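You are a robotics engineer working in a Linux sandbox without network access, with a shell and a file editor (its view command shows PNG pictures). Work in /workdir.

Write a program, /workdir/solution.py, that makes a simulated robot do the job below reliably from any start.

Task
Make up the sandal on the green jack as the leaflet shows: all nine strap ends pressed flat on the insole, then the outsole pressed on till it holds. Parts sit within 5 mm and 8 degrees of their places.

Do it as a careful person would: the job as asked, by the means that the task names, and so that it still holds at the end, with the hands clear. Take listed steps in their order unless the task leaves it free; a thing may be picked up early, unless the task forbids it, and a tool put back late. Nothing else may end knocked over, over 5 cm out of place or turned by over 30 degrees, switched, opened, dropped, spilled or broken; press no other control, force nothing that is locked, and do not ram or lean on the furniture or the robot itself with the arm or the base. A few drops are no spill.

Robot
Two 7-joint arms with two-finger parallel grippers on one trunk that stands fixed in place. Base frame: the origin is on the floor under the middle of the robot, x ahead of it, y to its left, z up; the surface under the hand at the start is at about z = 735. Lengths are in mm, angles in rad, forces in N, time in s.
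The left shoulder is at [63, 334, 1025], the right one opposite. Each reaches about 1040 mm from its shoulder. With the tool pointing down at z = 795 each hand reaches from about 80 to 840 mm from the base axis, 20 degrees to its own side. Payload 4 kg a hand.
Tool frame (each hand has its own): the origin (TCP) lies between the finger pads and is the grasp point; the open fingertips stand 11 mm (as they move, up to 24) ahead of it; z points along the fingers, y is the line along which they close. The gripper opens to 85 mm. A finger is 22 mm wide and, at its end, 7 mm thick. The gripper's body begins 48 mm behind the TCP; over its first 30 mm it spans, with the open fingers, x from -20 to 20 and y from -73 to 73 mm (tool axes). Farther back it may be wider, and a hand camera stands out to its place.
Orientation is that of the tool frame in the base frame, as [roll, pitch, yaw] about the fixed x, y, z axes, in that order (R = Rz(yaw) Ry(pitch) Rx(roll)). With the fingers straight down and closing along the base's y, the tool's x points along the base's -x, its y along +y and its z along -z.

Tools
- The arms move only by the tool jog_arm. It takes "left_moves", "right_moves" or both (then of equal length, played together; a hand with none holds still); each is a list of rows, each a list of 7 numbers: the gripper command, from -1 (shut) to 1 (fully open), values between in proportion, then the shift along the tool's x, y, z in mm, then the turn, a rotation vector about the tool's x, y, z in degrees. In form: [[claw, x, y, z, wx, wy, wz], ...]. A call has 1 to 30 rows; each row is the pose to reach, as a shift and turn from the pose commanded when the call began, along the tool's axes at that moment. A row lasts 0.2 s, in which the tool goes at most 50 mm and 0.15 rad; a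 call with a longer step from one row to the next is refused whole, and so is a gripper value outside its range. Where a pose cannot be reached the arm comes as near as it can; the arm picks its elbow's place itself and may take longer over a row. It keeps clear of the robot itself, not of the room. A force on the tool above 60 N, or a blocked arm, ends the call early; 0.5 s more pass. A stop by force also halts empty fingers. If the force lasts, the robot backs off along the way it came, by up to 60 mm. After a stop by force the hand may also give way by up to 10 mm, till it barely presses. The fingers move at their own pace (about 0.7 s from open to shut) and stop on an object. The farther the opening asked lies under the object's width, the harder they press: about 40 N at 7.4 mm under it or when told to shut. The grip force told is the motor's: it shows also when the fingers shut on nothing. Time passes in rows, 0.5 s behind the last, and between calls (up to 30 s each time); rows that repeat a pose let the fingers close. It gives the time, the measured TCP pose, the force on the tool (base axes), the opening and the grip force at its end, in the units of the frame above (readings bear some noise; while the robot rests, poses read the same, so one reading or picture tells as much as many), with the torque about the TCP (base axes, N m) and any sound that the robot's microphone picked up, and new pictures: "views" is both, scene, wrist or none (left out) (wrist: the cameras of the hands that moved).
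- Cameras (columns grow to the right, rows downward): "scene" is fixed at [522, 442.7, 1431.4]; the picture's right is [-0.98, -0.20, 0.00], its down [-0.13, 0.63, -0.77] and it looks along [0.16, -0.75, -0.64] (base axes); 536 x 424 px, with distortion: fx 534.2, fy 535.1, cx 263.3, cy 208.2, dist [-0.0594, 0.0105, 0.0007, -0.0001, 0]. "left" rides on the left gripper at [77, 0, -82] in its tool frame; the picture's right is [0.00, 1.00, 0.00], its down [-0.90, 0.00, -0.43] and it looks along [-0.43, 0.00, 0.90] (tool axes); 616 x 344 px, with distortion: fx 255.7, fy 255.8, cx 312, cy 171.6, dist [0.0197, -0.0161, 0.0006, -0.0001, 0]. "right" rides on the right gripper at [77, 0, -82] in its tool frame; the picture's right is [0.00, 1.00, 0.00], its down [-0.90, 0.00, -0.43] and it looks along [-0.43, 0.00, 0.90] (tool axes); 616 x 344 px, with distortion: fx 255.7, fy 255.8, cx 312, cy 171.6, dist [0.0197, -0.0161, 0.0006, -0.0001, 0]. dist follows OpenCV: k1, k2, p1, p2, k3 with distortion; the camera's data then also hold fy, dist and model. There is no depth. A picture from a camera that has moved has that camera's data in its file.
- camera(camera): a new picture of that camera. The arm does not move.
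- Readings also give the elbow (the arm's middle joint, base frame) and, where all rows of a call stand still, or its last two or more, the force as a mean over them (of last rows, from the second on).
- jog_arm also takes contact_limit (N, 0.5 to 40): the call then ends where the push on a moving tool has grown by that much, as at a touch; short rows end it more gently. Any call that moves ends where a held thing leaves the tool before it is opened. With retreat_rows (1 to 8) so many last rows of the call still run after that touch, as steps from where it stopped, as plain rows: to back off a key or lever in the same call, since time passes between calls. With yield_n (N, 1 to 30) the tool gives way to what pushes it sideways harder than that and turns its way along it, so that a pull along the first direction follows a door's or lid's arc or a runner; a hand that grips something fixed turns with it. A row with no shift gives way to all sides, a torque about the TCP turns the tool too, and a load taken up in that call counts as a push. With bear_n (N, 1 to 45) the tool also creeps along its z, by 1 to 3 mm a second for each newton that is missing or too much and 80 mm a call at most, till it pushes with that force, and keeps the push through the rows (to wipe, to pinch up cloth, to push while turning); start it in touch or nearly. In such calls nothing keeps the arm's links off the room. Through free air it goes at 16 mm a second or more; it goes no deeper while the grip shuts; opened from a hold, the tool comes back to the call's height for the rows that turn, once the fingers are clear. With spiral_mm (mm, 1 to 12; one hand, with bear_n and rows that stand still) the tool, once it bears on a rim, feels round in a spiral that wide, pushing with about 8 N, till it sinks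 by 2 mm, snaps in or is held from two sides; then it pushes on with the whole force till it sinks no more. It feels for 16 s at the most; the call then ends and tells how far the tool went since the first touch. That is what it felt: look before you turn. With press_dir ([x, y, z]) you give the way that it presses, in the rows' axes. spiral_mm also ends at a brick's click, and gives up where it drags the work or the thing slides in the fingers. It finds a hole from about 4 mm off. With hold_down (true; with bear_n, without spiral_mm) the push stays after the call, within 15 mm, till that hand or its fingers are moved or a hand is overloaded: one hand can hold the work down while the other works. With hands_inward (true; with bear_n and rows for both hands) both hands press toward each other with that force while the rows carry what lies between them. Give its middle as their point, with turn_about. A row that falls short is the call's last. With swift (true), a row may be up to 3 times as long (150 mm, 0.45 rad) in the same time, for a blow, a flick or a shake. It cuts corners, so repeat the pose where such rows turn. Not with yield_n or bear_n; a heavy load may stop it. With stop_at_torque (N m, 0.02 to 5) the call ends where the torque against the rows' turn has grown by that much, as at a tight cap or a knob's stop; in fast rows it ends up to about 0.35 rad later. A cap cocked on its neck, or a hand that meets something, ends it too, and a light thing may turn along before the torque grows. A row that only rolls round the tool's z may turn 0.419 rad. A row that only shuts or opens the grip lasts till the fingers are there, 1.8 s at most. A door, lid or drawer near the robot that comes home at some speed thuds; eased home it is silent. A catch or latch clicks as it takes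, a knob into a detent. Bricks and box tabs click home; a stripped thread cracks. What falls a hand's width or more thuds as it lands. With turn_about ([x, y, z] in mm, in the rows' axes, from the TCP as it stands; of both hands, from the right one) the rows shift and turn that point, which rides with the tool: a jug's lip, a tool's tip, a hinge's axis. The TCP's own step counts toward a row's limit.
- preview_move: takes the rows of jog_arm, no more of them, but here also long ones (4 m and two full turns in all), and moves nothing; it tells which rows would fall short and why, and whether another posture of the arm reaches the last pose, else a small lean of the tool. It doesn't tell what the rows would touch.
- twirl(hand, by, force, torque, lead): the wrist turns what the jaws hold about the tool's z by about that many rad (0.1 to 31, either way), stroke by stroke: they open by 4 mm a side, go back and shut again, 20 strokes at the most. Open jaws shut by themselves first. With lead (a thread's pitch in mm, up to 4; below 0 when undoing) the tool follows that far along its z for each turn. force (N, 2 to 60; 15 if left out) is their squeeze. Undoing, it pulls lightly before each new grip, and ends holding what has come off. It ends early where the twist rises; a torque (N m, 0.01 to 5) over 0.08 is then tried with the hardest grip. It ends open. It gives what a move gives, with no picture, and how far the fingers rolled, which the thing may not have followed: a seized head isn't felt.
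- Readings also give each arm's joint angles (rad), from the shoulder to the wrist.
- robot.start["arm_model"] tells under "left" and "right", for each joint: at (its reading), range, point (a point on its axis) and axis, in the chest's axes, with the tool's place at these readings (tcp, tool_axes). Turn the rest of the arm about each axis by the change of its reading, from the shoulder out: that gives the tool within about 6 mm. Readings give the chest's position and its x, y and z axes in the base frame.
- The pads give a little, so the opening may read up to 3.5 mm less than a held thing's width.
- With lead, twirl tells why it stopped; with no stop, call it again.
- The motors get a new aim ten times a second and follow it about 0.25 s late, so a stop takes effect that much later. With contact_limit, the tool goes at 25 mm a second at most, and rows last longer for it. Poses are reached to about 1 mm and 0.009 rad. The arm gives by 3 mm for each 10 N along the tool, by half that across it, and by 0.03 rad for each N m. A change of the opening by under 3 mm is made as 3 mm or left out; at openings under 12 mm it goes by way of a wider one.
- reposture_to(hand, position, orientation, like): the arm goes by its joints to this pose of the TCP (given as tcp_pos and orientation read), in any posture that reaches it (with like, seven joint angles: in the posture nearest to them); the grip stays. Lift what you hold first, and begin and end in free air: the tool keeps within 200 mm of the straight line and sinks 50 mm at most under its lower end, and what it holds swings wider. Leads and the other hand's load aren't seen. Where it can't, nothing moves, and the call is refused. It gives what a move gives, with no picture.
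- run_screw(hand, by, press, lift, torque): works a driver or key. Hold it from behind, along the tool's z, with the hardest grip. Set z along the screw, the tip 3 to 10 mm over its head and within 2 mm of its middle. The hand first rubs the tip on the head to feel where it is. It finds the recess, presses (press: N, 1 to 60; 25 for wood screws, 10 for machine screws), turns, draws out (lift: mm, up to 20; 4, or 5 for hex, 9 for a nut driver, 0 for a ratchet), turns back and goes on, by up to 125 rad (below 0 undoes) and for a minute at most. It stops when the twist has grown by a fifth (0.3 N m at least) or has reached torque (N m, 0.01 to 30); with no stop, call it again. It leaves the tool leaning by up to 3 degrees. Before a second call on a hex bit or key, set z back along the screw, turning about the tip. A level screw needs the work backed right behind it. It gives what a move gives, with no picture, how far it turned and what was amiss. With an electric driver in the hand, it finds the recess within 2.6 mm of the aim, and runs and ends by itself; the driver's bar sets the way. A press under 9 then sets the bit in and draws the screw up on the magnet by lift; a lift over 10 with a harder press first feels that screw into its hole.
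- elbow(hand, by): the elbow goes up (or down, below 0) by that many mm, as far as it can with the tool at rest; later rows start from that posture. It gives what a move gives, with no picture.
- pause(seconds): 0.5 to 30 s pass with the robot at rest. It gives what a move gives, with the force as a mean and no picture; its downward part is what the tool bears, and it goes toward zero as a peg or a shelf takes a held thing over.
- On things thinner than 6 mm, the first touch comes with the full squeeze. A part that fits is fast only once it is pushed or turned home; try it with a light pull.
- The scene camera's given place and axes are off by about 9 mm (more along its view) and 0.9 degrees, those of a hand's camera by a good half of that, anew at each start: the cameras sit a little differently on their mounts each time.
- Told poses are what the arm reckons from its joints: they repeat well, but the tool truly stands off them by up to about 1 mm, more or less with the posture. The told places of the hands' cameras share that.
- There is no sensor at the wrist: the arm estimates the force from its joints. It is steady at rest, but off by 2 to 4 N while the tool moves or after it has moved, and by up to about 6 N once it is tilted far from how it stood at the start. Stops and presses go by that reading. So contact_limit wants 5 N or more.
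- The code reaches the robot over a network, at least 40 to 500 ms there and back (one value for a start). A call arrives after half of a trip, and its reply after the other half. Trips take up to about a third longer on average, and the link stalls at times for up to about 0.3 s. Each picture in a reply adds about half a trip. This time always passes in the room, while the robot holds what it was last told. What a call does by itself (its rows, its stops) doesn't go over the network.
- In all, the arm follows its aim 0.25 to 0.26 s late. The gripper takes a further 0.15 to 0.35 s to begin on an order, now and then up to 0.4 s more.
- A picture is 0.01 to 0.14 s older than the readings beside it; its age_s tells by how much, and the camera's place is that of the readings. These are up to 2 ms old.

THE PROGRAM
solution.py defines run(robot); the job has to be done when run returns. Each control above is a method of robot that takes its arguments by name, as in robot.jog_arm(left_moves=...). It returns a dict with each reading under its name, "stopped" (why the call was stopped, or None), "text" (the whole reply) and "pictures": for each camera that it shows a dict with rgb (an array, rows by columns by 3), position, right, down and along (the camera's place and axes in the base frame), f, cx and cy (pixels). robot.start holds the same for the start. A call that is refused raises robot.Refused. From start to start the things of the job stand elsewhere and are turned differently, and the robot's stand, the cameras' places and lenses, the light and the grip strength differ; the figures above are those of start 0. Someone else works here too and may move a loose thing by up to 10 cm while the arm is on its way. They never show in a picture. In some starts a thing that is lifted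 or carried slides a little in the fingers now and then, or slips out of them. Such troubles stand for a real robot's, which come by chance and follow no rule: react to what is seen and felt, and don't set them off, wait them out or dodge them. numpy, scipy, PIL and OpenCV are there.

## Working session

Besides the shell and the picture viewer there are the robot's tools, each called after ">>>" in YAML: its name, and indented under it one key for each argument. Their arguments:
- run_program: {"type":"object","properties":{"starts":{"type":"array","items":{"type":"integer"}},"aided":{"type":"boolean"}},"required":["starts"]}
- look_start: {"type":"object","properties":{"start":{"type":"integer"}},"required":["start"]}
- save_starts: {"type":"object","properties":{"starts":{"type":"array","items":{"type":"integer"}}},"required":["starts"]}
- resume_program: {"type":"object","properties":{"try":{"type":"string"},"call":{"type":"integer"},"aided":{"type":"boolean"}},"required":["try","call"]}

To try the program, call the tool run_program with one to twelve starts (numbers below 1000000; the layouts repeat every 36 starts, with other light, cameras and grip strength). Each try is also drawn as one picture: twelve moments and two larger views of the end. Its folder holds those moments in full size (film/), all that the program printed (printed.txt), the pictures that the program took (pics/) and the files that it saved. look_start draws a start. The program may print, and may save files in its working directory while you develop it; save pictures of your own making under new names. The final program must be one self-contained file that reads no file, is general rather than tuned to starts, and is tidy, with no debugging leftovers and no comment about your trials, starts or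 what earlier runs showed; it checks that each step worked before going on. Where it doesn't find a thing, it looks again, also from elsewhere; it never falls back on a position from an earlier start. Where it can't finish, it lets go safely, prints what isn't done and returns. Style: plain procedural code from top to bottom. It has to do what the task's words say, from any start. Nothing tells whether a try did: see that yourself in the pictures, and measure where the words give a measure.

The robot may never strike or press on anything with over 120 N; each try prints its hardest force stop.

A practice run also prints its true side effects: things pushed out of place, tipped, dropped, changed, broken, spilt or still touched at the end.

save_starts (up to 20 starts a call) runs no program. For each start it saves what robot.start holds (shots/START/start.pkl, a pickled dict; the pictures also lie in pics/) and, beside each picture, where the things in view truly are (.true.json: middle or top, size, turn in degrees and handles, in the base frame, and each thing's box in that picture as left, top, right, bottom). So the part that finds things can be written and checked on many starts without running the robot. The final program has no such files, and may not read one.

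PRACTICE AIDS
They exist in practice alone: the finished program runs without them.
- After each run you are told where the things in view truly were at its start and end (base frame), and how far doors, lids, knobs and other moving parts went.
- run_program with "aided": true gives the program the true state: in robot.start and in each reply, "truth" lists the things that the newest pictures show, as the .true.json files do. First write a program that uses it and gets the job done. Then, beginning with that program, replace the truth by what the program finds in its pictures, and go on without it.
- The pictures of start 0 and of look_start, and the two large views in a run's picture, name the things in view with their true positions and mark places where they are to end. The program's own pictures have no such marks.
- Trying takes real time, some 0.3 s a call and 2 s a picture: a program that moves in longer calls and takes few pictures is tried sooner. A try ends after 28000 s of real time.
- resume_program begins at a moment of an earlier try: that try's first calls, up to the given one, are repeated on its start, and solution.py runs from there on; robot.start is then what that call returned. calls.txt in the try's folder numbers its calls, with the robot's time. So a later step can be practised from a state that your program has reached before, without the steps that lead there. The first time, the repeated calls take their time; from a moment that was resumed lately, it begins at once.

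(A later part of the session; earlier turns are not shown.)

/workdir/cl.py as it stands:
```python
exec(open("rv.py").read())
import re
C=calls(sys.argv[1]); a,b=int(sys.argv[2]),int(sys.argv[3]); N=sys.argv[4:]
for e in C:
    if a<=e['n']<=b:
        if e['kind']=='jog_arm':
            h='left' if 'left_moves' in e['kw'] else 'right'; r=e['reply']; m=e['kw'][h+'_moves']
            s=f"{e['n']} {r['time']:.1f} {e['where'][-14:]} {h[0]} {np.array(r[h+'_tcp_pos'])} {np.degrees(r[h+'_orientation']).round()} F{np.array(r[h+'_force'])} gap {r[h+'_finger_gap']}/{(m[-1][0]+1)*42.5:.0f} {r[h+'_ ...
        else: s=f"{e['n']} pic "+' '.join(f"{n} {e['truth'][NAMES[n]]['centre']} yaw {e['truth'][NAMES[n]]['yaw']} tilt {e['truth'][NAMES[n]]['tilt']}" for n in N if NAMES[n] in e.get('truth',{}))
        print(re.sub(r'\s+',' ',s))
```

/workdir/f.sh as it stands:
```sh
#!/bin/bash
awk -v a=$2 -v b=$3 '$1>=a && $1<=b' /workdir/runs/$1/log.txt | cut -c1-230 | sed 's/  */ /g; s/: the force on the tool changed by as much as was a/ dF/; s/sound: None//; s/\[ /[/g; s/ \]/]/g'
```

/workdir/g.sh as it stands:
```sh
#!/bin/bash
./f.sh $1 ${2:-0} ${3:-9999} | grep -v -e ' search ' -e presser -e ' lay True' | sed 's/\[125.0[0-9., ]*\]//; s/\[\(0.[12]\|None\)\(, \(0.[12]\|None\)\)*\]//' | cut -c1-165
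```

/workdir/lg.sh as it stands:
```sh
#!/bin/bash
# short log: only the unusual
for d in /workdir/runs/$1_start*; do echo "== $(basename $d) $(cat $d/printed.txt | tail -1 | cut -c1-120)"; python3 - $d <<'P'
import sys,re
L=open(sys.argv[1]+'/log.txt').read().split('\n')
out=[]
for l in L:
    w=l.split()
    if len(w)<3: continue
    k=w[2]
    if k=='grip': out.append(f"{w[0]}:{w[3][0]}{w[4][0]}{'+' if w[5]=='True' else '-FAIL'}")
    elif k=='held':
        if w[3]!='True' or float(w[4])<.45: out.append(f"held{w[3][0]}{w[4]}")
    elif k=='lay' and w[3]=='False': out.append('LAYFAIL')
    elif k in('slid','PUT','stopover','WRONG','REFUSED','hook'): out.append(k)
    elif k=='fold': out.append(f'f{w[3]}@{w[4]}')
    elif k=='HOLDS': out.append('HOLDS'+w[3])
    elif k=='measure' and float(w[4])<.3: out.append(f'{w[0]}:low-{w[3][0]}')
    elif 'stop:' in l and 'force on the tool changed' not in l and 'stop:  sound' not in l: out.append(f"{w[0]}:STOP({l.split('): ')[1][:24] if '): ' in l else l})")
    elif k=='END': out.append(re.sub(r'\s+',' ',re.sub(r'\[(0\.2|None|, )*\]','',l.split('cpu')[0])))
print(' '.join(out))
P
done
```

>>> run_program:
  starts: [1013,1014,1015,1016,1017,1018,1019,1020,1021,1022]
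  aided: true

```text
start 1013: the program ran to its end; ended at 532 s after 318 calls; force stops 0; side effects: none; picture: runs/039_start1013/film.png
truly, at the start (base frame, mm): moulded upper middle [533.0, 36.0, 765.0], turned 11.0 degrees; drilled last middle [526.0, -292.0, 786.0], turned 1.0 degrees; cemented insole middle [681.0, -358.0, 749.0], turned -67.0 degrees; filled outsole middle [770.0, -103.0, 742.0], turned -86.0 degrees; eighth strap end middle [504.0, 58.0, 810.0], turned to 125.0 degrees (shut 0.0, open 125.0); seventh strap end middle [547.0, 64.0, 812.0], turned to 125.0 degrees (shut 0.0, open 125.0); sixth strap end middle [571.0, 70.0, 806.0], turned to 125.0 degrees (shut 0.0, open 125.0); peg block middle [503.0, -293.0, 753.0], turned 1.0 degrees; fifth strap end middle [590.0, 79.0, 792.0], turned to 125.0 degrees (shut 0.0, open 125.0); ninth strap end middle [497.0, 80.0, 750.0], turned to 125.0 degrees (shut 0.0, open 125.0); first strap end middle [532.0, 88.0, 744.0], turned to 123.2 degrees (shut 0.0, open 125.0); fourth strap end middle [601.0, 91.0, 767.0], turned to 125.0 degrees (shut 0.0, open 125.0); left footbed middle [561.0, -503.0, 750.0], turned -3.0 degrees; second strap end middle [554.0, 93.0, 743.0], turned to 125.0 degrees (shut 0.0, open 125.0); rib rest middle [560.0, -503.0, 741.0], turned -3.0 degrees; third strap end middle [579.0, 96.0, 745.0], turned to 125.0 degrees (shut 0.0, open 125.0)
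truly, at the end (base frame, mm): moulded upper middle [615.0, -207.0, 820.0], turned -2.0 degrees; drilled last middle [613.0, -205.0, 816.0], turned -2.0 degrees; filled outsole middle [613.0, -207.0, 860.0], turned -3.0 degrees; left footbed middle [561.0, -503.0, 750.0], turned -3.0 degrees; rib rest middle [560.0, -503.0, 741.0], turned -3.0 degrees; left tread sole middle [555.0, -603.0, 742.0], turned -3.0 degrees; small punch middle [445.0, 776.0, 765.0], turned -93.0 degrees; small punch middle [489.0, 773.0, 765.0], turned -93.0 degrees; peg block middle [503.0, -293.0, 753.0], turned 1.0 degrees; medium punch middle [533.0, 771.0, 765.0], turned -93.0 degrees; punch rack middle [468.0, 795.0, 746.0], turned -93.0 degrees; left toe strap middle [690.0, -505.0, 759.0], turned -3.0 degrees; ninth strap end middle [589.0, -187.0, 854.0], turned to 0.2 degrees (shut 0.0, open 125.0)
truly, parts that move: eighth strap end turns from 0 (shut) to 125 (open) degrees: 125 at the start, -0.4 to 125 on the way, 0.2 at the end; seventh strap end turns from 0 (shut) to 125 (open) degrees: 125 at the start, -0.3 to 125 on the way, 0.2 at the end; sixth strap end turns from 0 (shut) to 125 (open) degrees: 125 at the start, -0.5 to 125 on the way, 0.2 at the end; fifth strap end turns from 0 (shut) to 125 (open) degrees: 125 at the start, -0.5 to 125 on the way, 0.2 at the end; ninth strap end turns from 0 (shut) to 125 (open) degrees: 125 at the start, -0.4 to 125 on the way, 0.2 at the end; first strap end turns from 0 (shut) to 125 (open) degrees: 123.2 at the start, -0.8 to 123.3 on the way, 0.2 at the end; fourth strap end turns from 0 (shut) to 125 (open) degrees: 125 at the start, -0.5 to 125 on the way, 0.2 at the end; second strap end turns from 0 (shut) to 125 (open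) degrees: 125 at the start, -0.6 to 125 on the way, 0.2 at the end
The sandal is made up.

start 1014: the program ran to its end; ended at 658 s after 306 calls; force stops 0; side effects: none; picture: runs/039_start1014/film.png
truly, at the start (base frame, mm): moulded upper middle [530.0, -85.0, 781.0], turned 62.0 degrees; drilled last middle [535.0, -360.0, 786.0], turned 14.0 degrees; cemented insole middle [768.0, -361.0, 749.0], turned -99.0 degrees; filled outsole middle [795.0, -67.0, 742.0], turned -107.0 degrees; fourth strap end middle [558.0, -12.0, 822.0], turned to 125.0 degrees (shut 0.0, open 125.0); third strap end middle [528.0, -18.0, 822.0], turned to 125.0 degrees (shut 0.0, open 125.0); second strap end middle [512.0, -37.0, 822.0], turned to 125.0 degrees (shut 0.0, open 125.0); fifth strap end middle [575.0, -38.0, 822.0], turned to 125.0 degrees (shut 0.0, open 125.0); first strap end middle [501.0, -58.0, 822.0], turned to 125.0 degrees (shut 0.0, open 125.0); sixth strap end middle [577.0, -63.0, 822.0], turned to 125.0 degrees (shut 0.0, open 125.0); seventh strap end middle [569.0, -86.0, 822.0], turned to 125.0 degrees (shut 0.0, open 125.0); ninth strap end middle [488.0, -92.0, 823.0], turned to 125.0 degrees (shut 0.0, open 125.0); eighth strap end middle [545.0, -123.0, 823.0], turned to 125.0 degrees (shut 0.0, open 125.0); peg block middle [513.0, -366.0, 753.0], turned 14.0 degrees; left footbed middle [569.0, -499.0, 750.0], turned -5.0 degrees; rib rest middle [568.0, -498.0, 741.0], turned -5.0 degrees
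truly, at the end (base frame, mm): moulded upper middle [631.0, -205.0, 819.0], turned -4.0 degrees; drilled last middle [630.0, -202.0, 816.0], turned -4.0 degrees; cemented insole middle [629.0, -204.0, 850.0], turned -2.0 degrees; filled outsole middle [629.0, -204.0, 860.0], turned -4.0 degrees; peg block middle [513.0, -367.0, 753.0], turned 15.0 degrees; left footbed middle [569.0, -499.0, 750.0], turned -5.0 degrees; rib rest middle [568.0, -498.0, 741.0], turned -5.0 degrees; left tread sole middle [560.0, -598.0, 742.0], turned -5.0 degrees; small punch middle [493.0, 783.0, 765.0], turned -95.0 degrees; small punch middle [537.0, 779.0, 765.0], turned -95.0 degrees; medium punch middle [581.0, 775.0, 765.0], turned -95.0 degrees; punch rack middle [517.0, 801.0, 746.0], turned -95.0 degrees
truly, parts that move: fourth strap end turns from 0 (shut) to 125 (open) degrees: 125 at the start, -0.4 to 125 on the way, 0.2 at the end; third strap end turns from 0 (shut) to 125 (open) degrees: 125 at the start, -0.3 to 125 on the way, 0.2 at the end; second strap end turns from 0 (shut) to 125 (open) degrees: 125 at the start, -0.5 to 125 on the way, 0.2 at the end; fifth strap end turns from 0 (shut) to 125 (open) degrees: 125 at the start, -0.4 to 125 on the way, 0.2 at the end; first strap end turns from 0 (shut) to 125 (open) degrees: 125 at the start, -0.7 to 125 on the way, 0.2 at the end; sixth strap end turns from 0 (shut) to 125 (open) degrees: 125 at the start, -0.5 to 125 on the way, 0.2 at the end; seventh strap end turns from 0 (shut) to 125 (open) degrees: 125 at the start, -0.5 to 125 on the way, 0.2 at the end; ninth strap end turns from 0 (shut) to 125 (open) degrees: 125 at the start, -0.6 to 125 on the way, 0.2 at the end
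The sandal is made up.

start 1015: the program ran to its end; ended at 537 s after 316 calls; force stops 0; side effects: none; picture: runs/039_start1015/film.png
truly, at the start (base frame, mm): moulded upper middle [586.0, 19.0, 769.0], turned -18.0 degrees; drilled last middle [590.0, -352.0, 786.0], turned -24.0 degrees; cemented insole middle [745.0, -393.0, 749.0], turned -98.0 degrees; filled outsole middle [753.0, -89.0, 742.0], turned -81.0 degrees; ninth strap end middle [572.0, 59.0, 811.0], turned to 125.0 degrees (shut 0.0, open 125.0); eighth strap end middle [552.0, -2.0, 811.0], turned to 125.0 degrees (shut 0.0, open 125.0); first strap end middle [608.0, 52.0, 810.0], turned to 125.0 degrees (shut 0.0, open 125.0); peg block middle [568.0, -343.0, 753.0], turned -24.0 degrees; seventh strap end middle [592.0, -19.0, 810.0], turned to 125.0 degrees (shut 0.0, open 125.0); left footbed middle [554.0, -502.0, 750.0], turned -4.0 degrees; second strap end middle [630.0, 45.0, 810.0], turned to 125.0 degrees (shut 0.0, open 125.0); rib rest middle [554.0, -501.0, 741.0], turned -4.0 degrees; sixth strap end middle [617.0, -23.0, 810.0], turned to 125.0 degrees (shut 0.0, open 125.0); third strap end middle [652.0, 33.0, 810.0], turned to 125.0 degrees (shut 0.0, open 125.0); fifth strap end middle [641.0, -16.0, 810.0], turned to 125.0 degrees (shut 0.0, open 125.0); fourth strap end middle [663.0, 4.0, 810.0], turned to 125.0 degrees (shut 0.0, open 125.0)
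truly, at the end (base frame, mm): moulded upper middle [613.0, -207.0, 819.0], turned -3.0 degrees; filled outsole middle [611.0, -206.0, 860.0], turned -1.0 degrees; left footbed middle [554.0, -502.0, 750.0], turned -4.0 degrees; rib rest middle [554.0, -501.0, 741.0], turned -4.0 degrees; left tread sole middle [547.0, -601.0, 742.0], turned -4.0 degrees; small punch middle [462.0, 779.0, 765.0], turned -94.0 degrees; peg block middle [568.0, -343.0, 753.0], turned -23.0 degrees; small punch middle [506.0, 776.0, 765.0], turned -94.0 degrees; medium punch middle [550.0, 772.0, 765.0], turned -94.0 degrees; punch rack middle [486.0, 797.0, 746.0], turned -94.0 degrees; left toe strap middle [684.0, -506.0, 759.0], turned -4.0 degrees; ninth strap end middle [588.0, -186.0, 854.0], turned to 0.2 degrees (shut 0.0, open 125.0)
truly, parts that move: ninth strap end turns from 0 (shut) to 125 (open) degrees: 125 at the start, -0.3 to 125 on the way, 0.2 at the end; eighth strap end turns from 0 (shut) to 125 (open) degrees: 125 at the start, -0.5 to 125.1 on the way, 0.2 at the end; first strap end turns from 0 (shut) to 125 (open) degrees: 125 at the start, -0.8 to 125 on the way, 0.2 at the end; seventh strap end turns from 0 (shut) to 125 (open) degrees: 125 at the start, -0.5 to 125 on the way, 0.2 at the end; second strap end turns from 0 (shut) to 125 (open) degrees: 125 at the start, -0.4 to 125 on the way, 0.2 at the end; sixth strap end turns from 0 (shut) to 125 (open) degrees: 125 at the start, -0.5 to 125 on the way, 0.2 at the end; third strap end turns from 0 (shut) to 125 (open) degrees: 125 at the start, -0.2 to 125 on the way, 0.2 at the end; fifth strap end turns from 0 (shut) to 125 (open) degrees: 125 at the start, -0.5 to 125 on the way, 0.2 at the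 end
The sandal is made up.

start 1016: the program ran to its end; ended at 623 s after 317 calls; force stops 0; side effects: none; picture: runs/039_start1016/film.png
truly, at the start (base frame, mm): moulded upper middle [484.0, -31.0, 781.0], turned 150.0 degrees; drilled last middle [669.0, -271.0, 786.0], turned -29.0 degrees; cemented insole middle [786.0, -222.0, 749.0], turned -83.0 degrees; filled outsole middle [679.0, 42.0, 742.0], turned -81.0 degrees; seventh strap end middle [486.0, 8.0, 822.0], turned to 125.0 degrees (shut 0.0, open 125.0); sixth strap end middle [463.0, 16.0, 822.0], turned to 125.0 degrees (shut 0.0, open 125.0); eighth strap end middle [522.0, -17.0, 823.0], turned to 125.0 degrees (shut 0.0, open 125.0); fifth strap end middle [438.0, 15.0, 822.0], turned to 125.0 degrees (shut 0.0, open 125.0); fourth strap end middle [412.0, -1.0, 822.0], turned to 125.0 degrees (shut 0.0, open 125.0); third strap end middle [416.0, -31.0, 822.0], turned to 125.0 degrees (shut 0.0, open 125.0); second strap end middle [436.0, -47.0, 822.0], turned to 125.0 degrees (shut 0.0, open 125.0); first strap end middle [456.0, -59.0, 822.0], turned to 125.0 degrees (shut 0.0, open 125.0); ninth strap end middle [489.0, -73.0, 823.0], turned to 125.0 degrees (shut 0.0, open 125.0); toe rest middle [516.0, 1.0, 753.0], turned 28.0 degrees; polishing cloth middle [522.0, 316.0, 755.0], its own corners [[487.0, 430.0, 738.0], [518.0, 333.0, 736.0], [625.0, 220.0, 736.0], [471.0, 350.0, 748.0]], 20% lying open; peg block middle [649.0, -261.0, 753.0], turned -29.0 degrees
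truly, at the end (base frame, mm): moulded upper middle [620.0, -117.0, 819.0], turned 7.0 degrees; filled outsole middle [619.0, -116.0, 860.0], turned 7.0 degrees; polishing cloth middle [522.0, 316.0, 755.0], its own corners [[487.0, 430.0, 738.0], [518.0, 333.0, 736.0], [625.0, 220.0, 736.0], [471.0, 350.0, 748.0]], 20% lying open; left footbed middle [617.0, -417.0, 750.0], turned 7.0 degrees; rib rest middle [617.0, -417.0, 741.0], turned 7.0 degrees; left tread sole middle [629.0, -517.0, 742.0], turned 7.0 degrees
truly, parts that move: seventh strap end turns from 0 (shut) to 125 (open) degrees: 125 at the start, -0.6 to 125 on the way, 0.2 at the end; sixth strap end turns from 0 (shut) to 125 (open) degrees: 125 at the start, -0.7 to 125 on the way, 0.2 at the end; eighth strap end turns from 0 (shut) to 125 (open) degrees: 125 at the start, -0.8 to 125 on the way, 0.2 at the end; fifth strap end turns from 0 (shut) to 125 (open) degrees: 125 at the start, -0.7 to 125 on the way, 0.2 at the end; fourth strap end turns from 0 (shut) to 125 (open) degrees: 125 at the start, -0.5 to 125 on the way, 0.2 at the end; third strap end turns from 0 (shut) to 125 (open) degrees: 125 at the start, -0.2 to 125 on the way, 0.2 at the end; second strap end turns from 0 (shut) to 125 (open) degrees: 125 at the start, -0.6 to 125 on the way, 0.2 at the end; first strap end turns from 0 (shut) to 125 (open) degrees: 125 at the start, -0.7 to 125 on the way, 0.2 at the end
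The sandal is made up.

start 1017: the program ran to its end; ended at 611 s after 308 calls; force stops 0; side effects: none; picture: runs/039_start1017/film.png
truly, at the start (base frame, mm): moulded upper middle [516.0, -135.0, 766.0], turned -122.0 degrees; drilled last middle [534.0, -333.0, 786.0], turned -25.0 degrees; cemented insole middle [782.0, -316.0, 749.0], turned -89.0 degrees; filled outsole middle [745.0, -134.0, 742.0], turned -73.0 degrees; ninth strap end middle [507.0, -122.0, 823.0], turned to 125.0 degrees (shut 0.0, open 125.0); eighth strap end middle [485.0, -87.0, 774.0], turned to 125.0 degrees (shut 0.0, open 125.0); first strap end middle [492.0, -154.0, 814.0], turned to 125.0 degrees (shut 0.0, open 125.0); polishing cloth middle [499.0, 210.0, 755.0], its own corners [[456.0, 322.0, 738.0], [494.0, 227.0, 736.0], [608.0, 121.0, 736.0], [446.0, 241.0, 748.0]], 20% lying open; toe rest middle [578.0, -69.0, 753.0], turned 10.0 degrees; second strap end middle [480.0, -172.0, 806.0], turned to 125.0 degrees (shut 0.0, open 125.0); third strap end middle [467.0, -190.0, 794.0], turned to 125.0 degrees (shut 0.0, open 125.0); seventh strap end middle [463.0, -120.0, 755.0], turned to 125.0 degrees (shut 0.0, open 125.0); fourth strap end middle [449.0, -192.0, 769.0], turned to 125.0 degrees (shut 0.0, open 125.0); peg block middle [513.0, -324.0, 753.0], turned -25.0 degrees; sixth strap end middle [453.0, -142.0, 750.0], turned to 125.0 degrees (shut 0.0, open 125.0); fifth strap end middle [447.0, -166.0, 753.0], turned to 125.0 degrees (shut 0.0, open 125.0)
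truly, at the end (base frame, mm): moulded upper middle [624.0, -215.0, 819.0], turned 11.0 degrees; drilled last middle [622.0, -214.0, 816.0], turned 10.0 degrees; cemented insole middle [623.0, -213.0, 850.0], turned 11.0 degrees; filled outsole middle [623.0, -213.0, 860.0], turned 11.0 degrees; small punch middle [271.0, 708.0, 765.0], turned -80.0 degrees; medium punch middle [314.0, 716.0, 765.0], turned -80.0 degrees; small punch middle [228.0, 700.0, 765.0], turned -80.0 degrees; cream jar middle [582.0, 501.0, 755.0], turned 100.0 degrees; punch rack middle [246.0, 724.0, 746.0], turned -80.0 degrees; shoe brush middle [563.0, 599.0, 752.0], turned -80.0 degrees; wax stick middle [594.0, 432.0, 764.0], turned -80.0 degrees; peg block middle [513.0, -324.0, 753.0], turned -25.0 degrees; left footbed middle [643.0, -515.0, 750.0], turned 10.0 degrees; rib rest middle [642.0, -515.0, 741.0], turned 10.0 degrees; polishing cloth middle [499.0, 210.0, 755.0], its own corners [[456.0, 322.0, 738.0], [494.0, 227.0, 736.0], [608.0, 121.0, 736.0], [446.0, 241.0, 748.0]], 20% lying open; left tread sole middle [661.0, -613.0, 742.0], turned 10.0 degrees
truly, parts that move: ninth strap end turns from 0 (shut) to 125 (open) degrees: 125 at the start, -0.5 to 125 on the way, 0.2 at the end; eighth strap end turns from 0 (shut) to 125 (open) degrees: 125 at the start, -0.8 to 125 on the way, 0.2 at the end; first strap end turns from 0 (shut) to 125 (open) degrees: 125 at the start, -0.7 to 125 on the way, 0.2 at the end; second strap end turns from 0 (shut) to 125 (open) degrees: 125 at the start, -0.4 to 125 on the way, 0.2 at the end; third strap end turns from 0 (shut) to 125 (open) degrees: 125 at the start, -0.3 to 125 on the way, 0.2 at the end; seventh strap end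 turns from 0 (shut) to 125 (open) degrees: 125 at the start, -0.5 to 125 on the way, 0.2 at the end; fourth strap end turns from 0 (shut) to 125 (open) degrees: 125 at the start, -0.7 to 125 on the way, 0.2 at the end; sixth strap end turns from 0 (shut) to 125 (open) degrees: 125 at the start, -0.6 to 125 on the way, 0.2 at the end
The sandal is made up.

start 1018: the program ran to its end; ended at 643 s after 322 calls; force stops 0; side effects: none; picture: runs/039_start1018/film.png
truly, at the start (base frame, mm): moulded upper middle [437.0, -59.0, 769.0], turned -136.0 degrees; drilled last middle [599.0, -289.0, 786.0], turned 29.0 degrees; cemented insole middle [790.0, -203.0, 749.0], turned -94.0 degrees; filled outsole middle [696.0, -8.0, 742.0], turned 101.0 degrees; ninth strap end middle [443.0, -70.0, 827.0], turned to 125.0 degrees (shut 0.0, open 125.0); eighth strap end middle [412.0, -19.0, 803.0], turned to 125.0 degrees (shut 0.0, open 125.0); first strap end middle [423.0, -96.0, 809.0], turned to 125.0 degrees (shut 0.0, open 125.0); second strap end middle [409.0, -110.0, 797.0], turned to 125.0 degrees (shut 0.0, open 125.0); third strap end middle [392.0, -121.0, 782.0], turned to 125.0 degrees (shut 0.0, open 125.0); peg block middle [580.0, -300.0, 753.0], turned 29.0 degrees; toe rest middle [550.0, -37.0, 753.0], turned 4.0 degrees; seventh strap end middle [385.0, -42.0, 778.0], turned to 125.0 degrees (shut 0.0, open 125.0); fourth strap end middle [369.0, -113.0, 764.0], turned to 125.0 degrees (shut 0.0, open 125.0); fifth strap end middle [365.0, -83.0, 761.0], turned to 125.0 degrees (shut 0.0, open 125.0); sixth strap end middle [372.0, -60.0, 767.0], turned to 125.0 degrees (shut 0.0, open 125.0); left footbed middle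 [614.0, -459.0, 750.0], turned 4.0 degrees
truly, at the end (base frame, mm): moulded upper middle [630.0, -158.0, 819.0], turned 4.0 degrees; drilled last middle [628.0, -156.0, 816.0], turned 4.0 degrees; cemented insole middle [627.0, -157.0, 850.0], turned 5.0 degrees; filled outsole middle [627.0, -157.0, 860.0], turned 4.0 degrees; small punch middle [341.0, 795.0, 765.0], turned -86.0 degrees; small punch middle [384.0, 798.0, 765.0], turned -86.0 degrees; medium punch middle [428.0, 801.0, 765.0], turned -86.0 degrees; left footbed middle [614.0, -459.0, 750.0], turned 4.0 degrees; rib rest middle [613.0, -459.0, 741.0], turned 4.0 degrees; left tread sole middle [621.0, -559.0, 742.0], turned 4.0 degrees; polishing cloth middle [554.0, 278.0, 755.0], its own corners [[524.0, 394.0, 738.0], [551.0, 295.0, 736.0], [652.0, 177.0, 736.0], [505.0, 314.0, 748.0]], 20% lying open; punch rack middle [361.0, 817.0, 746.0], turned -86.0 degrees; peg block middle [579.0, -301.0, 753.0], turned 29.0 degrees; wax stick middle [674.0, 487.0, 764.0], turned -86.0 degrees; cream jar middle [669.0, 557.0, 755.0], turned 94.0 degrees; shoe brush middle [663.0, 657.0, 752.0], turned -86.0 degrees
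truly, parts that move: ninth strap end turns from 0 (shut) to 125 (open) degrees: 125 at the start, -0.3 to 125.1 on the way, 0.2 at the end; eighth strap end turns from 0 (shut) to 125 (open) degrees: 125 at the start, -0.3 to 125 on the way, 0.2 at the end; first strap end turns from 0 (shut) to 125 (open) degrees: 125 at the start, -0.7 to 125 on the way, 0.2 at the end; second strap end turns from 0 (shut) to 125 (open) degrees: 125 at the start, -0.3 to 125 on the way, 0.2 at the end; third strap end turns from 0 (shut) to 125 (open) degrees: 125 at the start, -0.4 to 125 on the way, 0.2 at the end; seventh strap end turns from 0 (shut) to 125 (open) degrees: 125 at the start, -0.3 to 125 on the way, 0.2 at the end; fourth strap end turns from 0 (shut) to 125 (open) degrees: 125 at the start, -0.4 to 125 on the way, 0.2 at the end; fifth strap end turns from 0 (shut) to 125 (open) degrees: 125 at the start, -0.6 to 125 on the way, 0.2 at the end
The sandal is made up.

start 1019: the program ran to its end; ended at 705 s after 373 calls; force stops 0; side effects: none; picture: runs/039_start1019/film.png
truly, at the start (base frame, mm): moulded upper middle [496.0, -87.0, 769.0], turned -87.0 degrees; drilled last middle [682.0, -300.0, 786.0], turned 24.0 degrees; cemented insole middle [775.0, -127.0, 749.0], turned -72.0 degrees; filled outsole middle [725.0, 39.0, 742.0], turned -72.0 degrees; eighth strap end middle [464.0, -62.0, 811.0], turned to 125.0 degrees (shut 0.0, open 125.0); ninth strap end middle [528.0, -59.0, 811.0], turned to 125.0 degrees (shut 0.0, open 125.0); seventh strap end middle [462.0, -106.0, 810.0], turned to 125.0 degrees (shut 0.0, open 125.0); fifth strap end middle [482.0, -150.0, 810.0], turned to 125.0 degrees (shut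 0.0, open 125.0); first strap end middle [535.0, -95.0, 810.0], turned to 125.0 degrees (shut 0.0, open 125.0); sixth strap end middle [468.0, -130.0, 810.0], turned to 125.0 degrees (shut 0.0, open 125.0); fourth strap end middle [509.0, -163.0, 810.0], turned to 125.0 degrees (shut 0.0, open 125.0); second strap end middle [536.0, -118.0, 810.0], turned to 125.0 degrees (shut 0.0, open 125.0); third strap end middle [533.0, -143.0, 810.0], turned to 125.0 degrees (shut 0.0, open 125.0); toe rest middle [574.0, 20.0, 753.0], turned 11.0 degrees; polishing cloth middle [490.0, 298.0, 755.0], its own corners [[446.0, 410.0, 738.0], [485.0, 315.0, 736.0], [601.0, 211.0, 736.0], [437.0, 328.0, 748.0]], 20% lying open
truly, at the end (base frame, mm): moulded upper middle [622.0, -125.0, 819.0], turned 11.0 degrees; drilled last middle [621.0, -123.0, 816.0], turned 11.0 degrees; cemented insole middle [622.0, -122.0, 850.0], turned 12.0 degrees; filled outsole middle [622.0, -123.0, 860.0], turned 11.0 degrees; polishing cloth middle [490.0, 298.0, 755.0], its own corners [[446.0, 410.0, 738.0], [485.0, 315.0, 736.0], [601.0, 211.0, 736.0], [437.0, 328.0, 748.0]], 20% lying open; left footbed middle [646.0, -424.0, 750.0], turned 11.0 degrees; rib rest middle [646.0, -424.0, 741.0], turned 11.0 degrees; left tread sole middle [666.0, -522.0, 742.0], turned 11.0 degrees
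truly, parts that move: eighth strap end turns from 0 (shut) to 125 (open) degrees: 125 at the start, -0.7 to 125 on the way, 0.2 at the end; ninth strap end turns from 0 (shut) to 125 (open) degrees: 125 at the start, -0.1 to 125 on the way, 0.2 at the end; seventh strap end turns from 0 (shut) to 125 (open) degrees: 125 at the start, -0.4 to 125 on the way, 0.2 at the end; fifth strap end turns from 0 (shut) to 125 (open) degrees: 125 at the start, -0.6 to 125 on the way, 0.2 at the end; first strap end turns from 0 (shut) to 125 (open) degrees: 125 at the start, -0.4 to 125 on the way, 0.2 at the end; sixth strap end turns from 0 (shut) to 125 (open) degrees: 125 at the start, -0.6 to 125 on the way, 0.2 at the end; fourth strap end turns from 0 (shut) to 125 (open) degrees: 125 at the start, -0.4 to 125 on the way, 0.2 at the end; second strap end turns from 0 (shut) to 125 (open) degrees: 125 at the start, -0.4 to 125 on the way, 0.2 at the end
The sandal is made up.

start 1020: the program ran to its end; ended at 657 s after 321 calls; force stops 0; side effects: none; picture: runs/039_start1020/film.png
truly, at the start (base frame, mm): moulded upper middle [460.0, 81.0, 770.0], turned 75.0 degrees; drilled last middle [598.0, -244.0, 786.0], turned -15.0 degrees; cemented insole middle [768.0, -270.0, 749.0], turned -64.0 degrees; filled outsole middle [742.0, -22.0, 742.0], turned -68.0 degrees; ninth strap end middle [434.0, 95.0, 822.0], turned to 125.0 degrees (shut 0.0, open 125.0); eighth strap end middle [495.0, 74.0, 816.0], turned to 125.0 degrees (shut 0.0, open 125.0); first strap end middle [436.0, 124.0, 799.0], turned to 125.0 degrees (shut 0.0, open 125.0); seventh strap end middle [507.0, 106.0, 788.0], turned to 125.0 degrees (shut 0.0, open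 125.0); second strap end middle [441.0, 141.0, 785.0], turned to 125.0 degrees (shut 0.0, open 125.0); sixth strap end middle [508.0, 126.0, 774.0], turned to 125.0 degrees (shut 0.0, open 125.0); third strap end middle [450.0, 159.0, 770.0], turned to 125.0 degrees (shut 0.0, open 125.0); fifth strap end middle [499.0, 147.0, 762.0], turned to 125.0 degrees (shut 0.0, open 125.0); peg block middle [576.0, -239.0, 753.0], turned -15.0 degrees; fourth strap end middle [477.0, 166.0, 756.0], turned to 125.0 degrees (shut 0.0, open 125.0); toe rest middle [466.0, 0.0, 753.0], turned -19.0 degrees; left footbed middle [603.0, -418.0, 750.0], turned 3.0 degrees
truly, at the end (base frame, mm): moulded upper middle [623.0, -119.0, 819.0], turned 4.0 degrees; drilled last middle [622.0, -116.0, 816.0], turned 4.0 degrees; cemented insole middle [622.0, -117.0, 850.0], turned 3.0 degrees; filled outsole middle [622.0, -118.0, 860.0], turned 3.0 degrees; polishing cloth middle [555.0, 319.0, 755.0], its own corners [[527.0, 436.0, 738.0], [552.0, 336.0, 736.0], [651.0, 217.0, 736.0], [507.0, 357.0, 748.0]], 20% lying open; left tread sole middle [608.0, -518.0, 742.0], turned 3.0 degrees; left footbed middle [603.0, -418.0, 750.0], turned 3.0 degrees; rib rest middle [602.0, -418.0, 741.0], turned 3.0 degrees
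truly, parts that move: ninth strap end turns from 0 (shut) to 125 (open) degrees: 125 at the start, -0.2 to 125 on the way, 0.2 at the end; eighth strap end turns from 0 (shut) to 125 (open) degrees: 125 at the start, -0.3 to 125 on the way, 0.2 at the end; first strap end turns from 0 (shut) to 125 (open) degrees: 125 at the start, -0.6 to 125 on the way, 0.2 at the end; seventh strap end turns from 0 (shut) to 125 (open) degrees: 125 at the start, -0.5 to 125 on the way, 0.2 at the end; second strap end turns from 0 (shut) to 125 (open) degrees: 125 at the start, -0.5 to 125 on the way, 0.2 at the end; sixth strap end turns from 0 (shut) to 125 (open) degrees: 125 at the start, -0.8 to 125 on the way, 0.2 at the end; third strap end turns from 0 (shut) to 125 (open) degrees: 125 at the start, -0.6 to 125 on the way, 0.2 at the end; fifth strap end turns from 0 (shut) to 125 (open) degrees: 125 at the start, -0.6 to 125 on the way, 0.2 at the end
The sandal is made up.

start 1021: the program ran to its end; ended at 354 s after 198 calls; force stops 0; side effects: none; picture: runs/039_start1021/film.png
truly, at the start (base frame, mm): moulded upper middle [543.0, -110.0, 781.0], turned -51.0 degrees; drilled last middle [495.0, -293.0, 786.0], turned -1.0 degrees; cemented insole middle [686.0, -417.0, 749.0], turned -63.0 degrees; filled outsole middle [765.0, -127.0, 742.0], turned -70.0 degrees; eighth strap end middle [503.0, -109.0, 823.0], turned to 125.0 degrees (shut 0.0, open 125.0); ninth strap end middle [553.0, -69.0, 823.0], turned to 125.0 degrees (shut 0.0, open 125.0); seventh strap end middle [527.0, -146.0, 822.0], turned to 125.0 degrees (shut 0.0, open 125.0); first strap end middle [580.0, -94.0, 822.0], turned to 125.0 degrees (shut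 0.0, open 125.0); sixth strap end middle [546.0, -162.0, 822.0], turned to 125.0 degrees (shut 0.0, open 125.0); second strap end middle [594.0, -112.0, 822.0], turned to 125.0 degrees (shut 0.0, open 125.0); fifth strap end middle [569.0, -170.0, 822.0], turned to 125.0 degrees (shut 0.0, open 125.0); third strap end middle [606.0, -135.0, 822.0], turned to 125.0 degrees (shut 0.0, open 125.0); left footbed middle [558.0, -540.0, 750.0], turned -9.0 degrees; peg block middle [472.0, -293.0, 753.0], turned -1.0 degrees; fourth strap end middle [599.0, -164.0, 822.0], turned to 125.0 degrees (shut 0.0, open 125.0); rib rest middle [558.0, -540.0, 741.0], turned -9.0 degrees
truly, at the end (base frame, mm): moulded upper middle [641.0, -252.0, 819.0], turned -10.0 degrees; drilled last middle [568.0, -325.0, 759.0], turned -14.0 degrees; cemented insole middle [686.0, -417.0, 749.0], turned -63.0 degrees; filled outsole middle [765.0, -127.0, 742.0], turned -70.0 degrees; left footbed middle [558.0, -540.0, 750.0], turned -9.0 degrees; rib rest middle [558.0, -540.0, 741.0], turned -9.0 degrees; left tread sole middle [542.0, -639.0, 742.0], turned -9.0 degrees; peg block middle [465.0, -291.0, 753.0], turned -2.0 degrees; eighth strap end middle [610.0, -277.0, 861.0], turned to 125.0 degrees (shut 0.0, open 125.0); seventh strap end middle [652.0, -289.0, 860.0], turned to 125.0 degrees (shut 0.0, open 125.0); sixth strap end middle [677.0, -289.0, 860.0], turned to 125.0 degrees (shut 0.0, open 125.0); ninth strap end middle [622.0, -214.0, 861.0], turned to 125.0 degrees (shut 0.0, open 125.0); left toe strap middle [687.0, -556.0, 759.0], turned -9.0 degrees
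truly, parts that move: eighth strap end turns from 0 (shut) to 125 (open) degrees: 125 at the start, 125 to 125 on the way, 125 at the end; ninth strap end turns from 0 (shut) to 125 (open) degrees: 125 at the start, 125 to 125 on the way, 125 at the end; seventh strap end turns from 0 (shut) to 125 (open) degrees: 125 at the start, 125 to 125 on the way, 125 at the end; first strap end turns from 0 (shut) to 125 (open) degrees: 125 at the start, 125 to 125 on the way, 125 at the end; sixth strap end turns from 0 (shut) to 125 (open) degrees: 125 at the start, 125 to 125 on the way, 125 at the end; second strap end turns from 0 (shut) to 125 (open) degrees: 125 at the start, 125 to 125 on the way, 125 at the end; fifth strap end turns from 0 (shut) to 125 (open) degrees: 125 at the start, 125 to 125 on the way, 125 at the end; third strap end turns from 0 (shut) to 125 (open) degrees: 125 at the start, 125 to 125 on the way, 125 at the end
Stopped: the last lies where no hand can take it. Not done: last on the pin, insole on the last, strap ends flat, outsole pressed on.

start 1022: the program ran to its end; ended at 619 s after 316 calls; force stops 0; side effects: none; picture: runs/039_start1022/film.png
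truly, at the start (base frame, mm): moulded upper middle [602.0, 31.0, 769.0], turned -58.0 degrees; drilled last middle [609.0, -250.0, 786.0], turned 25.0 degrees; cemented insole middle [778.0, -309.0, 749.0], turned -86.0 degrees; filled outsole middle [770.0, -2.0, 742.0], turned -92.0 degrees; peg block middle [588.0, -260.0, 753.0], turned 25.0 degrees; left footbed middle [624.0, -454.0, 750.0], turned 3.0 degrees; rib rest middle [624.0, -454.0, 741.0], turned 3.0 degrees; left toe strap middle [753.0, -441.0, 759.0], turned 3.0 degrees; left tread sole middle [630.0, -554.0, 742.0], turned 3.0 degrees; small punch middle [404.0, 805.0, 765.0], turned -87.0 degrees; medium punch middle [448.0, 808.0, 765.0], turned -87.0 degrees; small punch middle [360.0, 803.0, 765.0], turned -87.0 degrees; cream jar middle [687.0, 562.0, 755.0], turned 93.0 degrees; fifth strap end middle [620.0, -31.0, 810.0], turned to 125.0 degrees (shut 0.0, open 125.0); shoe brush middle [681.0, 662.0, 752.0], turned -87.0 degrees; wax stick middle [692.0, 492.0, 764.0], turned -87.0 degrees
truly, at the end (base frame, mm): moulded upper middle [643.0, -153.0, 819.0], turned 4.0 degrees; drilled last middle [641.0, -151.0, 816.0], turned 4.0 degrees; cemented insole middle [642.0, -150.0, 850.0], turned 4.0 degrees; filled outsole middle [642.0, -150.0, 860.0], turned 4.0 degrees; small punch middle [360.0, 803.0, 765.0], turned -87.0 degrees; small punch middle [404.0, 805.0, 765.0], turned -87.0 degrees; left footbed middle [624.0, -454.0, 750.0], turned 3.0 degrees; rib rest middle [624.0, -454.0, 741.0], turned 3.0 degrees; medium punch middle [448.0, 808.0, 765.0], turned -87.0 degrees; left tread sole middle [630.0, -554.0, 742.0], turned 3.0 degrees; polishing cloth middle [569.0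, 283.0, 755.0], its own corners [[540.0, 400.0, 738.0], [567.0, 300.0, 736.0], [667.0, 182.0, 736.0], [521.0, 320.0, 748.0]], 20% lying open; punch rack middle [381.0, 824.0, 746.0], turned -87.0 degrees
truly, parts that move: fifth strap end turns from 0 (shut) to 125 (open) degrees: 125 at the start, -0.5 to 125 on the way, 0.2 at the end; sixth strap end turns from 0 (shut) to 125 (open) degrees: 125 at the start, -0.6 to 125 on the way, 0.2 at the end; fourth strap end turns from 0 (shut) to 125 (open) degrees: 125 at the start, -0.9 to 125 on the way, 0.2 at the end; seventh strap end turns from 0 (shut) to 125 (open) degrees: 125 at the start, -0.5 to 125 on the way, 0.2 at the end; third strap end turns from 0 (shut) to 125 (open) degrees: 125 at the start, -0.7 to 125 on the way, 0.2 at the end; second strap end turns from 0 (shut) to 125 (open) degrees: 125 at the start, -0.6 to 125 on the way, 0.2 at the end; first strap end turns from 0 (shut) to 125 (open) degrees: 125 at the start, -0.5 to 125 on the way, 0.2 at the end; ninth strap end turns from 0 (shut) to 125 (open) degrees: 125 at the start, 0 to 125 on the way, 0.2 at the end
The sandal is made up.
```

```bash
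cd /workdir && export OMP_NUM_THREADS=1 OPENBLAS_NUM_THREADS=1; ./lg.sh 039 | cut -c1-260; ./g.sh 039_start1021 76 200 | cut -c1-200; python cl.py 039_start1021 86 102 last
```

```text
== 039_start1013 The sandal is made up.
59:ur+ 94:lr+ 129:ir+ 229:ir+ slid 262:ol+ 309:ol+ HOLDSTrue 318 532s END u[ 7.8 -1.3 85.5 1.6] l[ 5.9 0.5 81.7 1.2] i[ 6. -1.5 115.7 0.2] o[ 6. -1.5 125.7 0.2] 
== 039_start1014 The sandal is made up.
59:ur+ 93:lr+ 128:ir+ 229:ir+ slid 256:or+ 297:or+ HOLDSTrue 306 658s END u[ 6.7 -2.5 84.7 1.1] l[ 5.4 0.4 81.7 1.1] i[ 4.6 -1.6 115.7 3.1] o[ 4.6 -1.6 125.7 1.1] 
== 039_start1015 The sandal is made up.
59:ur+ 93:lr+ 132:ir+ 233:ir+ slid 263:ol+ 307:ol+ HOLDSTrue 316 537s END u[ 8. -2.4 84.7 1.3] l[ 6.8 0.6 81.7 1.3] i[ 5.9 -1.5 115.7 1.3] o[ 5.9 -1.5 125.7 3.3] 
== 039_start1016 The sandal is made up.
59:ul+ 96:lr+ 132:ir+ 234:ir+ slid 265:ol+ 308:ol+ HOLDSTrue 317 623s END u[ 7.6 -1.1 84.7 0.6] l[ 4.8 1.2 81.7 0.6] i[ 6.7 -0. 115.7 0.6] o[ 6.7 -0. 125.7 0.6] 
== 039_start1017 The sandal is made up.
59:ur+ 95:lr+ 131:ir+ 230:ir+ slid 257:or+ 299:or+ HOLDSTrue 308 611s END u[ 7. -1.9 85. 0.5] l[ 5.3 -0.5 81.7 -0.3] i[ 6.4 0.3 115.7 0.7] o[ 6.4 0.3 125.7 0.7] 
== 039_start1018 The sandal is made up.
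61:ur+ 94:lr+ 127:ir+ 234:or-FAIL 241:low-o 255:or-FAIL 270:or+ 313:or+ HOLDSTrue 322 643s END u[ 7.6 -1.2 84.7 0.3] l[ 5.7 1. 81.7 0.3] i[ 4.6 0. 115.7 1.3] o[ 4.6 0. 125.7 0.3] 
== 039_start1019 The sandal is made up.
58:ur-FAIL 70:ur-FAIL 81:ur-FAIL 93:ur-FAIL 114:ul+ 149:lr+ heldT0.41 185:il+ 288:ir+ slid 318:ol+ 364:ol+ HOLDSTrue 373 705s END u[ 6.5 -2.5 84.7 -0.2] l[ 5.9 -0.3 81.7 -0.2] i[ 7.1 0.5 115.7 0.8] o[ 6.9 -0.5 125.7 -0.2] 
== 039_start1020 The sandal is made up.
60:ul+ 97:lr+ 140:ir+ 238:ir+ slid 267:ol+ 312:ol+ HOLDSTrue 321 656s END u[ 5.3 -2.6 84.7 0.8] l[ 4.4 0.5 81.7 0.8] i[ 4.4 -0.5 115.7 -0.2] o[ 4.3 -1.5 125.7 -0.2] 
== 039_start1021 Stopped: the last lies where no hand can take it. Not done: last on the pin, insole on the last, strap ends flat, outsol
57:ur+ 89:lr+ 91:STOP(the held thing left the ) LAYFAIL PUT 100:low-l 100:low-l 133:low-l 133:low-l 198 354s END u[ 6.5 -3.2 85. -1.3] [None, None, None, None, None, 125.0, 125.0, 125.0, 125.0] 
== 039_start1022 The sandal is made up.
60:ur+ 95:lr+ 131:ir+ 231:ir+ slid 261:ol+ 307:ol+ HOLDSTrue 316 619s END u[ 7.2 -1.2 84.7 0.6] l[ 5.3 0.9 81.7 0.6] i[ 6.4 1.9 115.7 0.6] o[ 6.4 1.9 125.7 0.6] 
78 160s measure upper 0.58 rel [6.5 -2.6 84.4 -0.1 0.2 -0.7] err [-0.1 0.4 -0.7 -0. 0.2 0.4] tilt 0
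78 160s PLACED upper u[6.6 -2.9 85.2 -1.1] 
84 170s measure last 0.69 rel [-130.8 -66.3 52.2 0.1 0.5 8.] err [0.6 0.7 0.5 0.1 0.5 -0.2] tilt 0
89 178s grip last right True score 0.57 gap 45.6 45.7 roll 0 pitch 0 yaw -0 flip 0 cost -0.9
91 179s place/bring/lay/hover/travel right stop: row 1 (right hand): the held thing left the tool; the commanded pose  F [-0.3, 1.4, -0.6] at [447.9, -293.6, 858.4] 
91 180s lay False
94 185s PUT BACK
100 195s measure last 0.13 rel [-129.5 -65.9 51.1 -0.3 -1.5 7.8] err [-76.9 14.7 26.4 -0.3 -1.5 12.6] tilt 61
100 195s measure last 0.17 rel [-97.3 -63.1 54.7 1. -1.6 -90.8] err [-45. 20.2 30. 1. -1.6 -86.] tilt 61
133 246s measure last 0.09 rel [-31.3 -286.7 54.6 7.4 -10.7 176.5] err [39.5 -197. 29.9 7.4 -10.7 -178.7] tilt 61
133 246s measure last 0.19 rel [46.5 -139.6 50.9 1.6 0.2 -90.8] err [104.7 -44. 26.2 1.6 0.2 -86.] tilt 61
165 297s measure last 0.32 rel [11.1 -2.1 53.1 2.9 4.3 173.8] err [57.9 90.1 28.4 2.9 4.3 178.6] tilt 61
165 297s measure last 0.39 rel [10.7 5.3 54. 1.2 -3.8 5.] err [56.9 97.5 29.3 1.2 -3.8 9.8] tilt 61
197 348s measure last 0.40 rel [10.1 -1.2 51.7 -0.1 1.5 173.5] err [56.8 90.9 27. -0.1 1.5 178.4] tilt 61
197 348s measure last 0.44 rel [11.1 -0.5 51.5 -1.7 1.9 172.4] err [57.8 91.7 26.8 -1.7 1.9 177.2] tilt 61
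198 354s END u[6.5 -3.2 85. -1.3] [None, None, None, None, None, 125.0, 125.0, 125.0, 125.0] cpu 25.41050821
86 pic last [495.0, -293.0, 786.0] yaw -1.0 tilt 0
87 173.6 ng/grip/settle r [ 449. -293.6 849.5] [180. 1. -1.] F[0.4 0.7 1.3] gap 64.0/64 0.0N n3 
88 175.6 ace/bring/grip r [ 448.2 -293.8 820. ] [-180. 0. -1.] F[0.4 1.6 0.5] gap 64.0/64 0.0N n7 
89 177.9 ace/bring/grip r [ 448.3 -293.8 820.3] [-180. 0. -1.] F[0.7 1.4 0.2] gap 45.6/0 45.7N n6 
90 179.3 lace/bring/lay r [ 448.7 -293.7 850.8] [-180. 0. -1.] F[-0.5 0.5 0.3] gap 44.4/0 2.1N n4 
91 180.0 y/hover/travel r [ 447.9 -293.6 858.4] [-180. 0. -1.] F[-0.3 1.4 -0.6] gap 0.0/0 1.7N n4 row 1 (right hand): the held thing left t 
92 181.6 bring/put_back r [ 448. -293.6 858.3] [-180. 0. -1.] F[-0.3 1.5 0.2] gap 0.0/0 36.5N n5 
93 184.0 ut_back/let_go r [ 447.9 -293.6 858.4] [-180. 0. -1.] F[-0.3 1.4 0. ] gap 64.4/64 0.2N n5 
94 185.4 ut_back/let_go r [ 447.6 -293.9 903.7] [-180. 0. -1.] F[-0.7 2.1 0.2] gap 64.4/64 0.1N n4 
95 188.4 ws/look/travel r [ 447.1 -236.3 918.6] [154. -16. 8.] F[-0.5 -0.4 1.7] gap 85.2/85 0.1N n12 
96 pic last [568.0, -325.0, 759.0] yaw -14.0 tilt 61
97 192.6 ws/look/travel r [ 447.3 -349.5 919. ] [-154. -16. -7.] F[ 0. 2.9 -0.1] gap 85.2/85 0.1N n17 
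98 pic last [568.0, -325.0, 759.0] yaw -14.0 tilt 61
99 195.1 ws/look/travel r [ 447.6 -293.1 920.8] [-180. -18. -0.] F[-0.5 2.3 1.8] gap 85.2/85 0.1N n8 
100 pic last [568.0, -325.0, 759.0] yaw -14.0 tilt 61
101 198.3 ey/look/travel r [ 441.4 -408.7 1008.4] [-167. -17. -4.] F[-0.1 2.2 -0.6] gap 85.2/85 0.1N n9 
102 pic last [568.0, -325.0, 759.0] yaw -14.0 tilt 61
```

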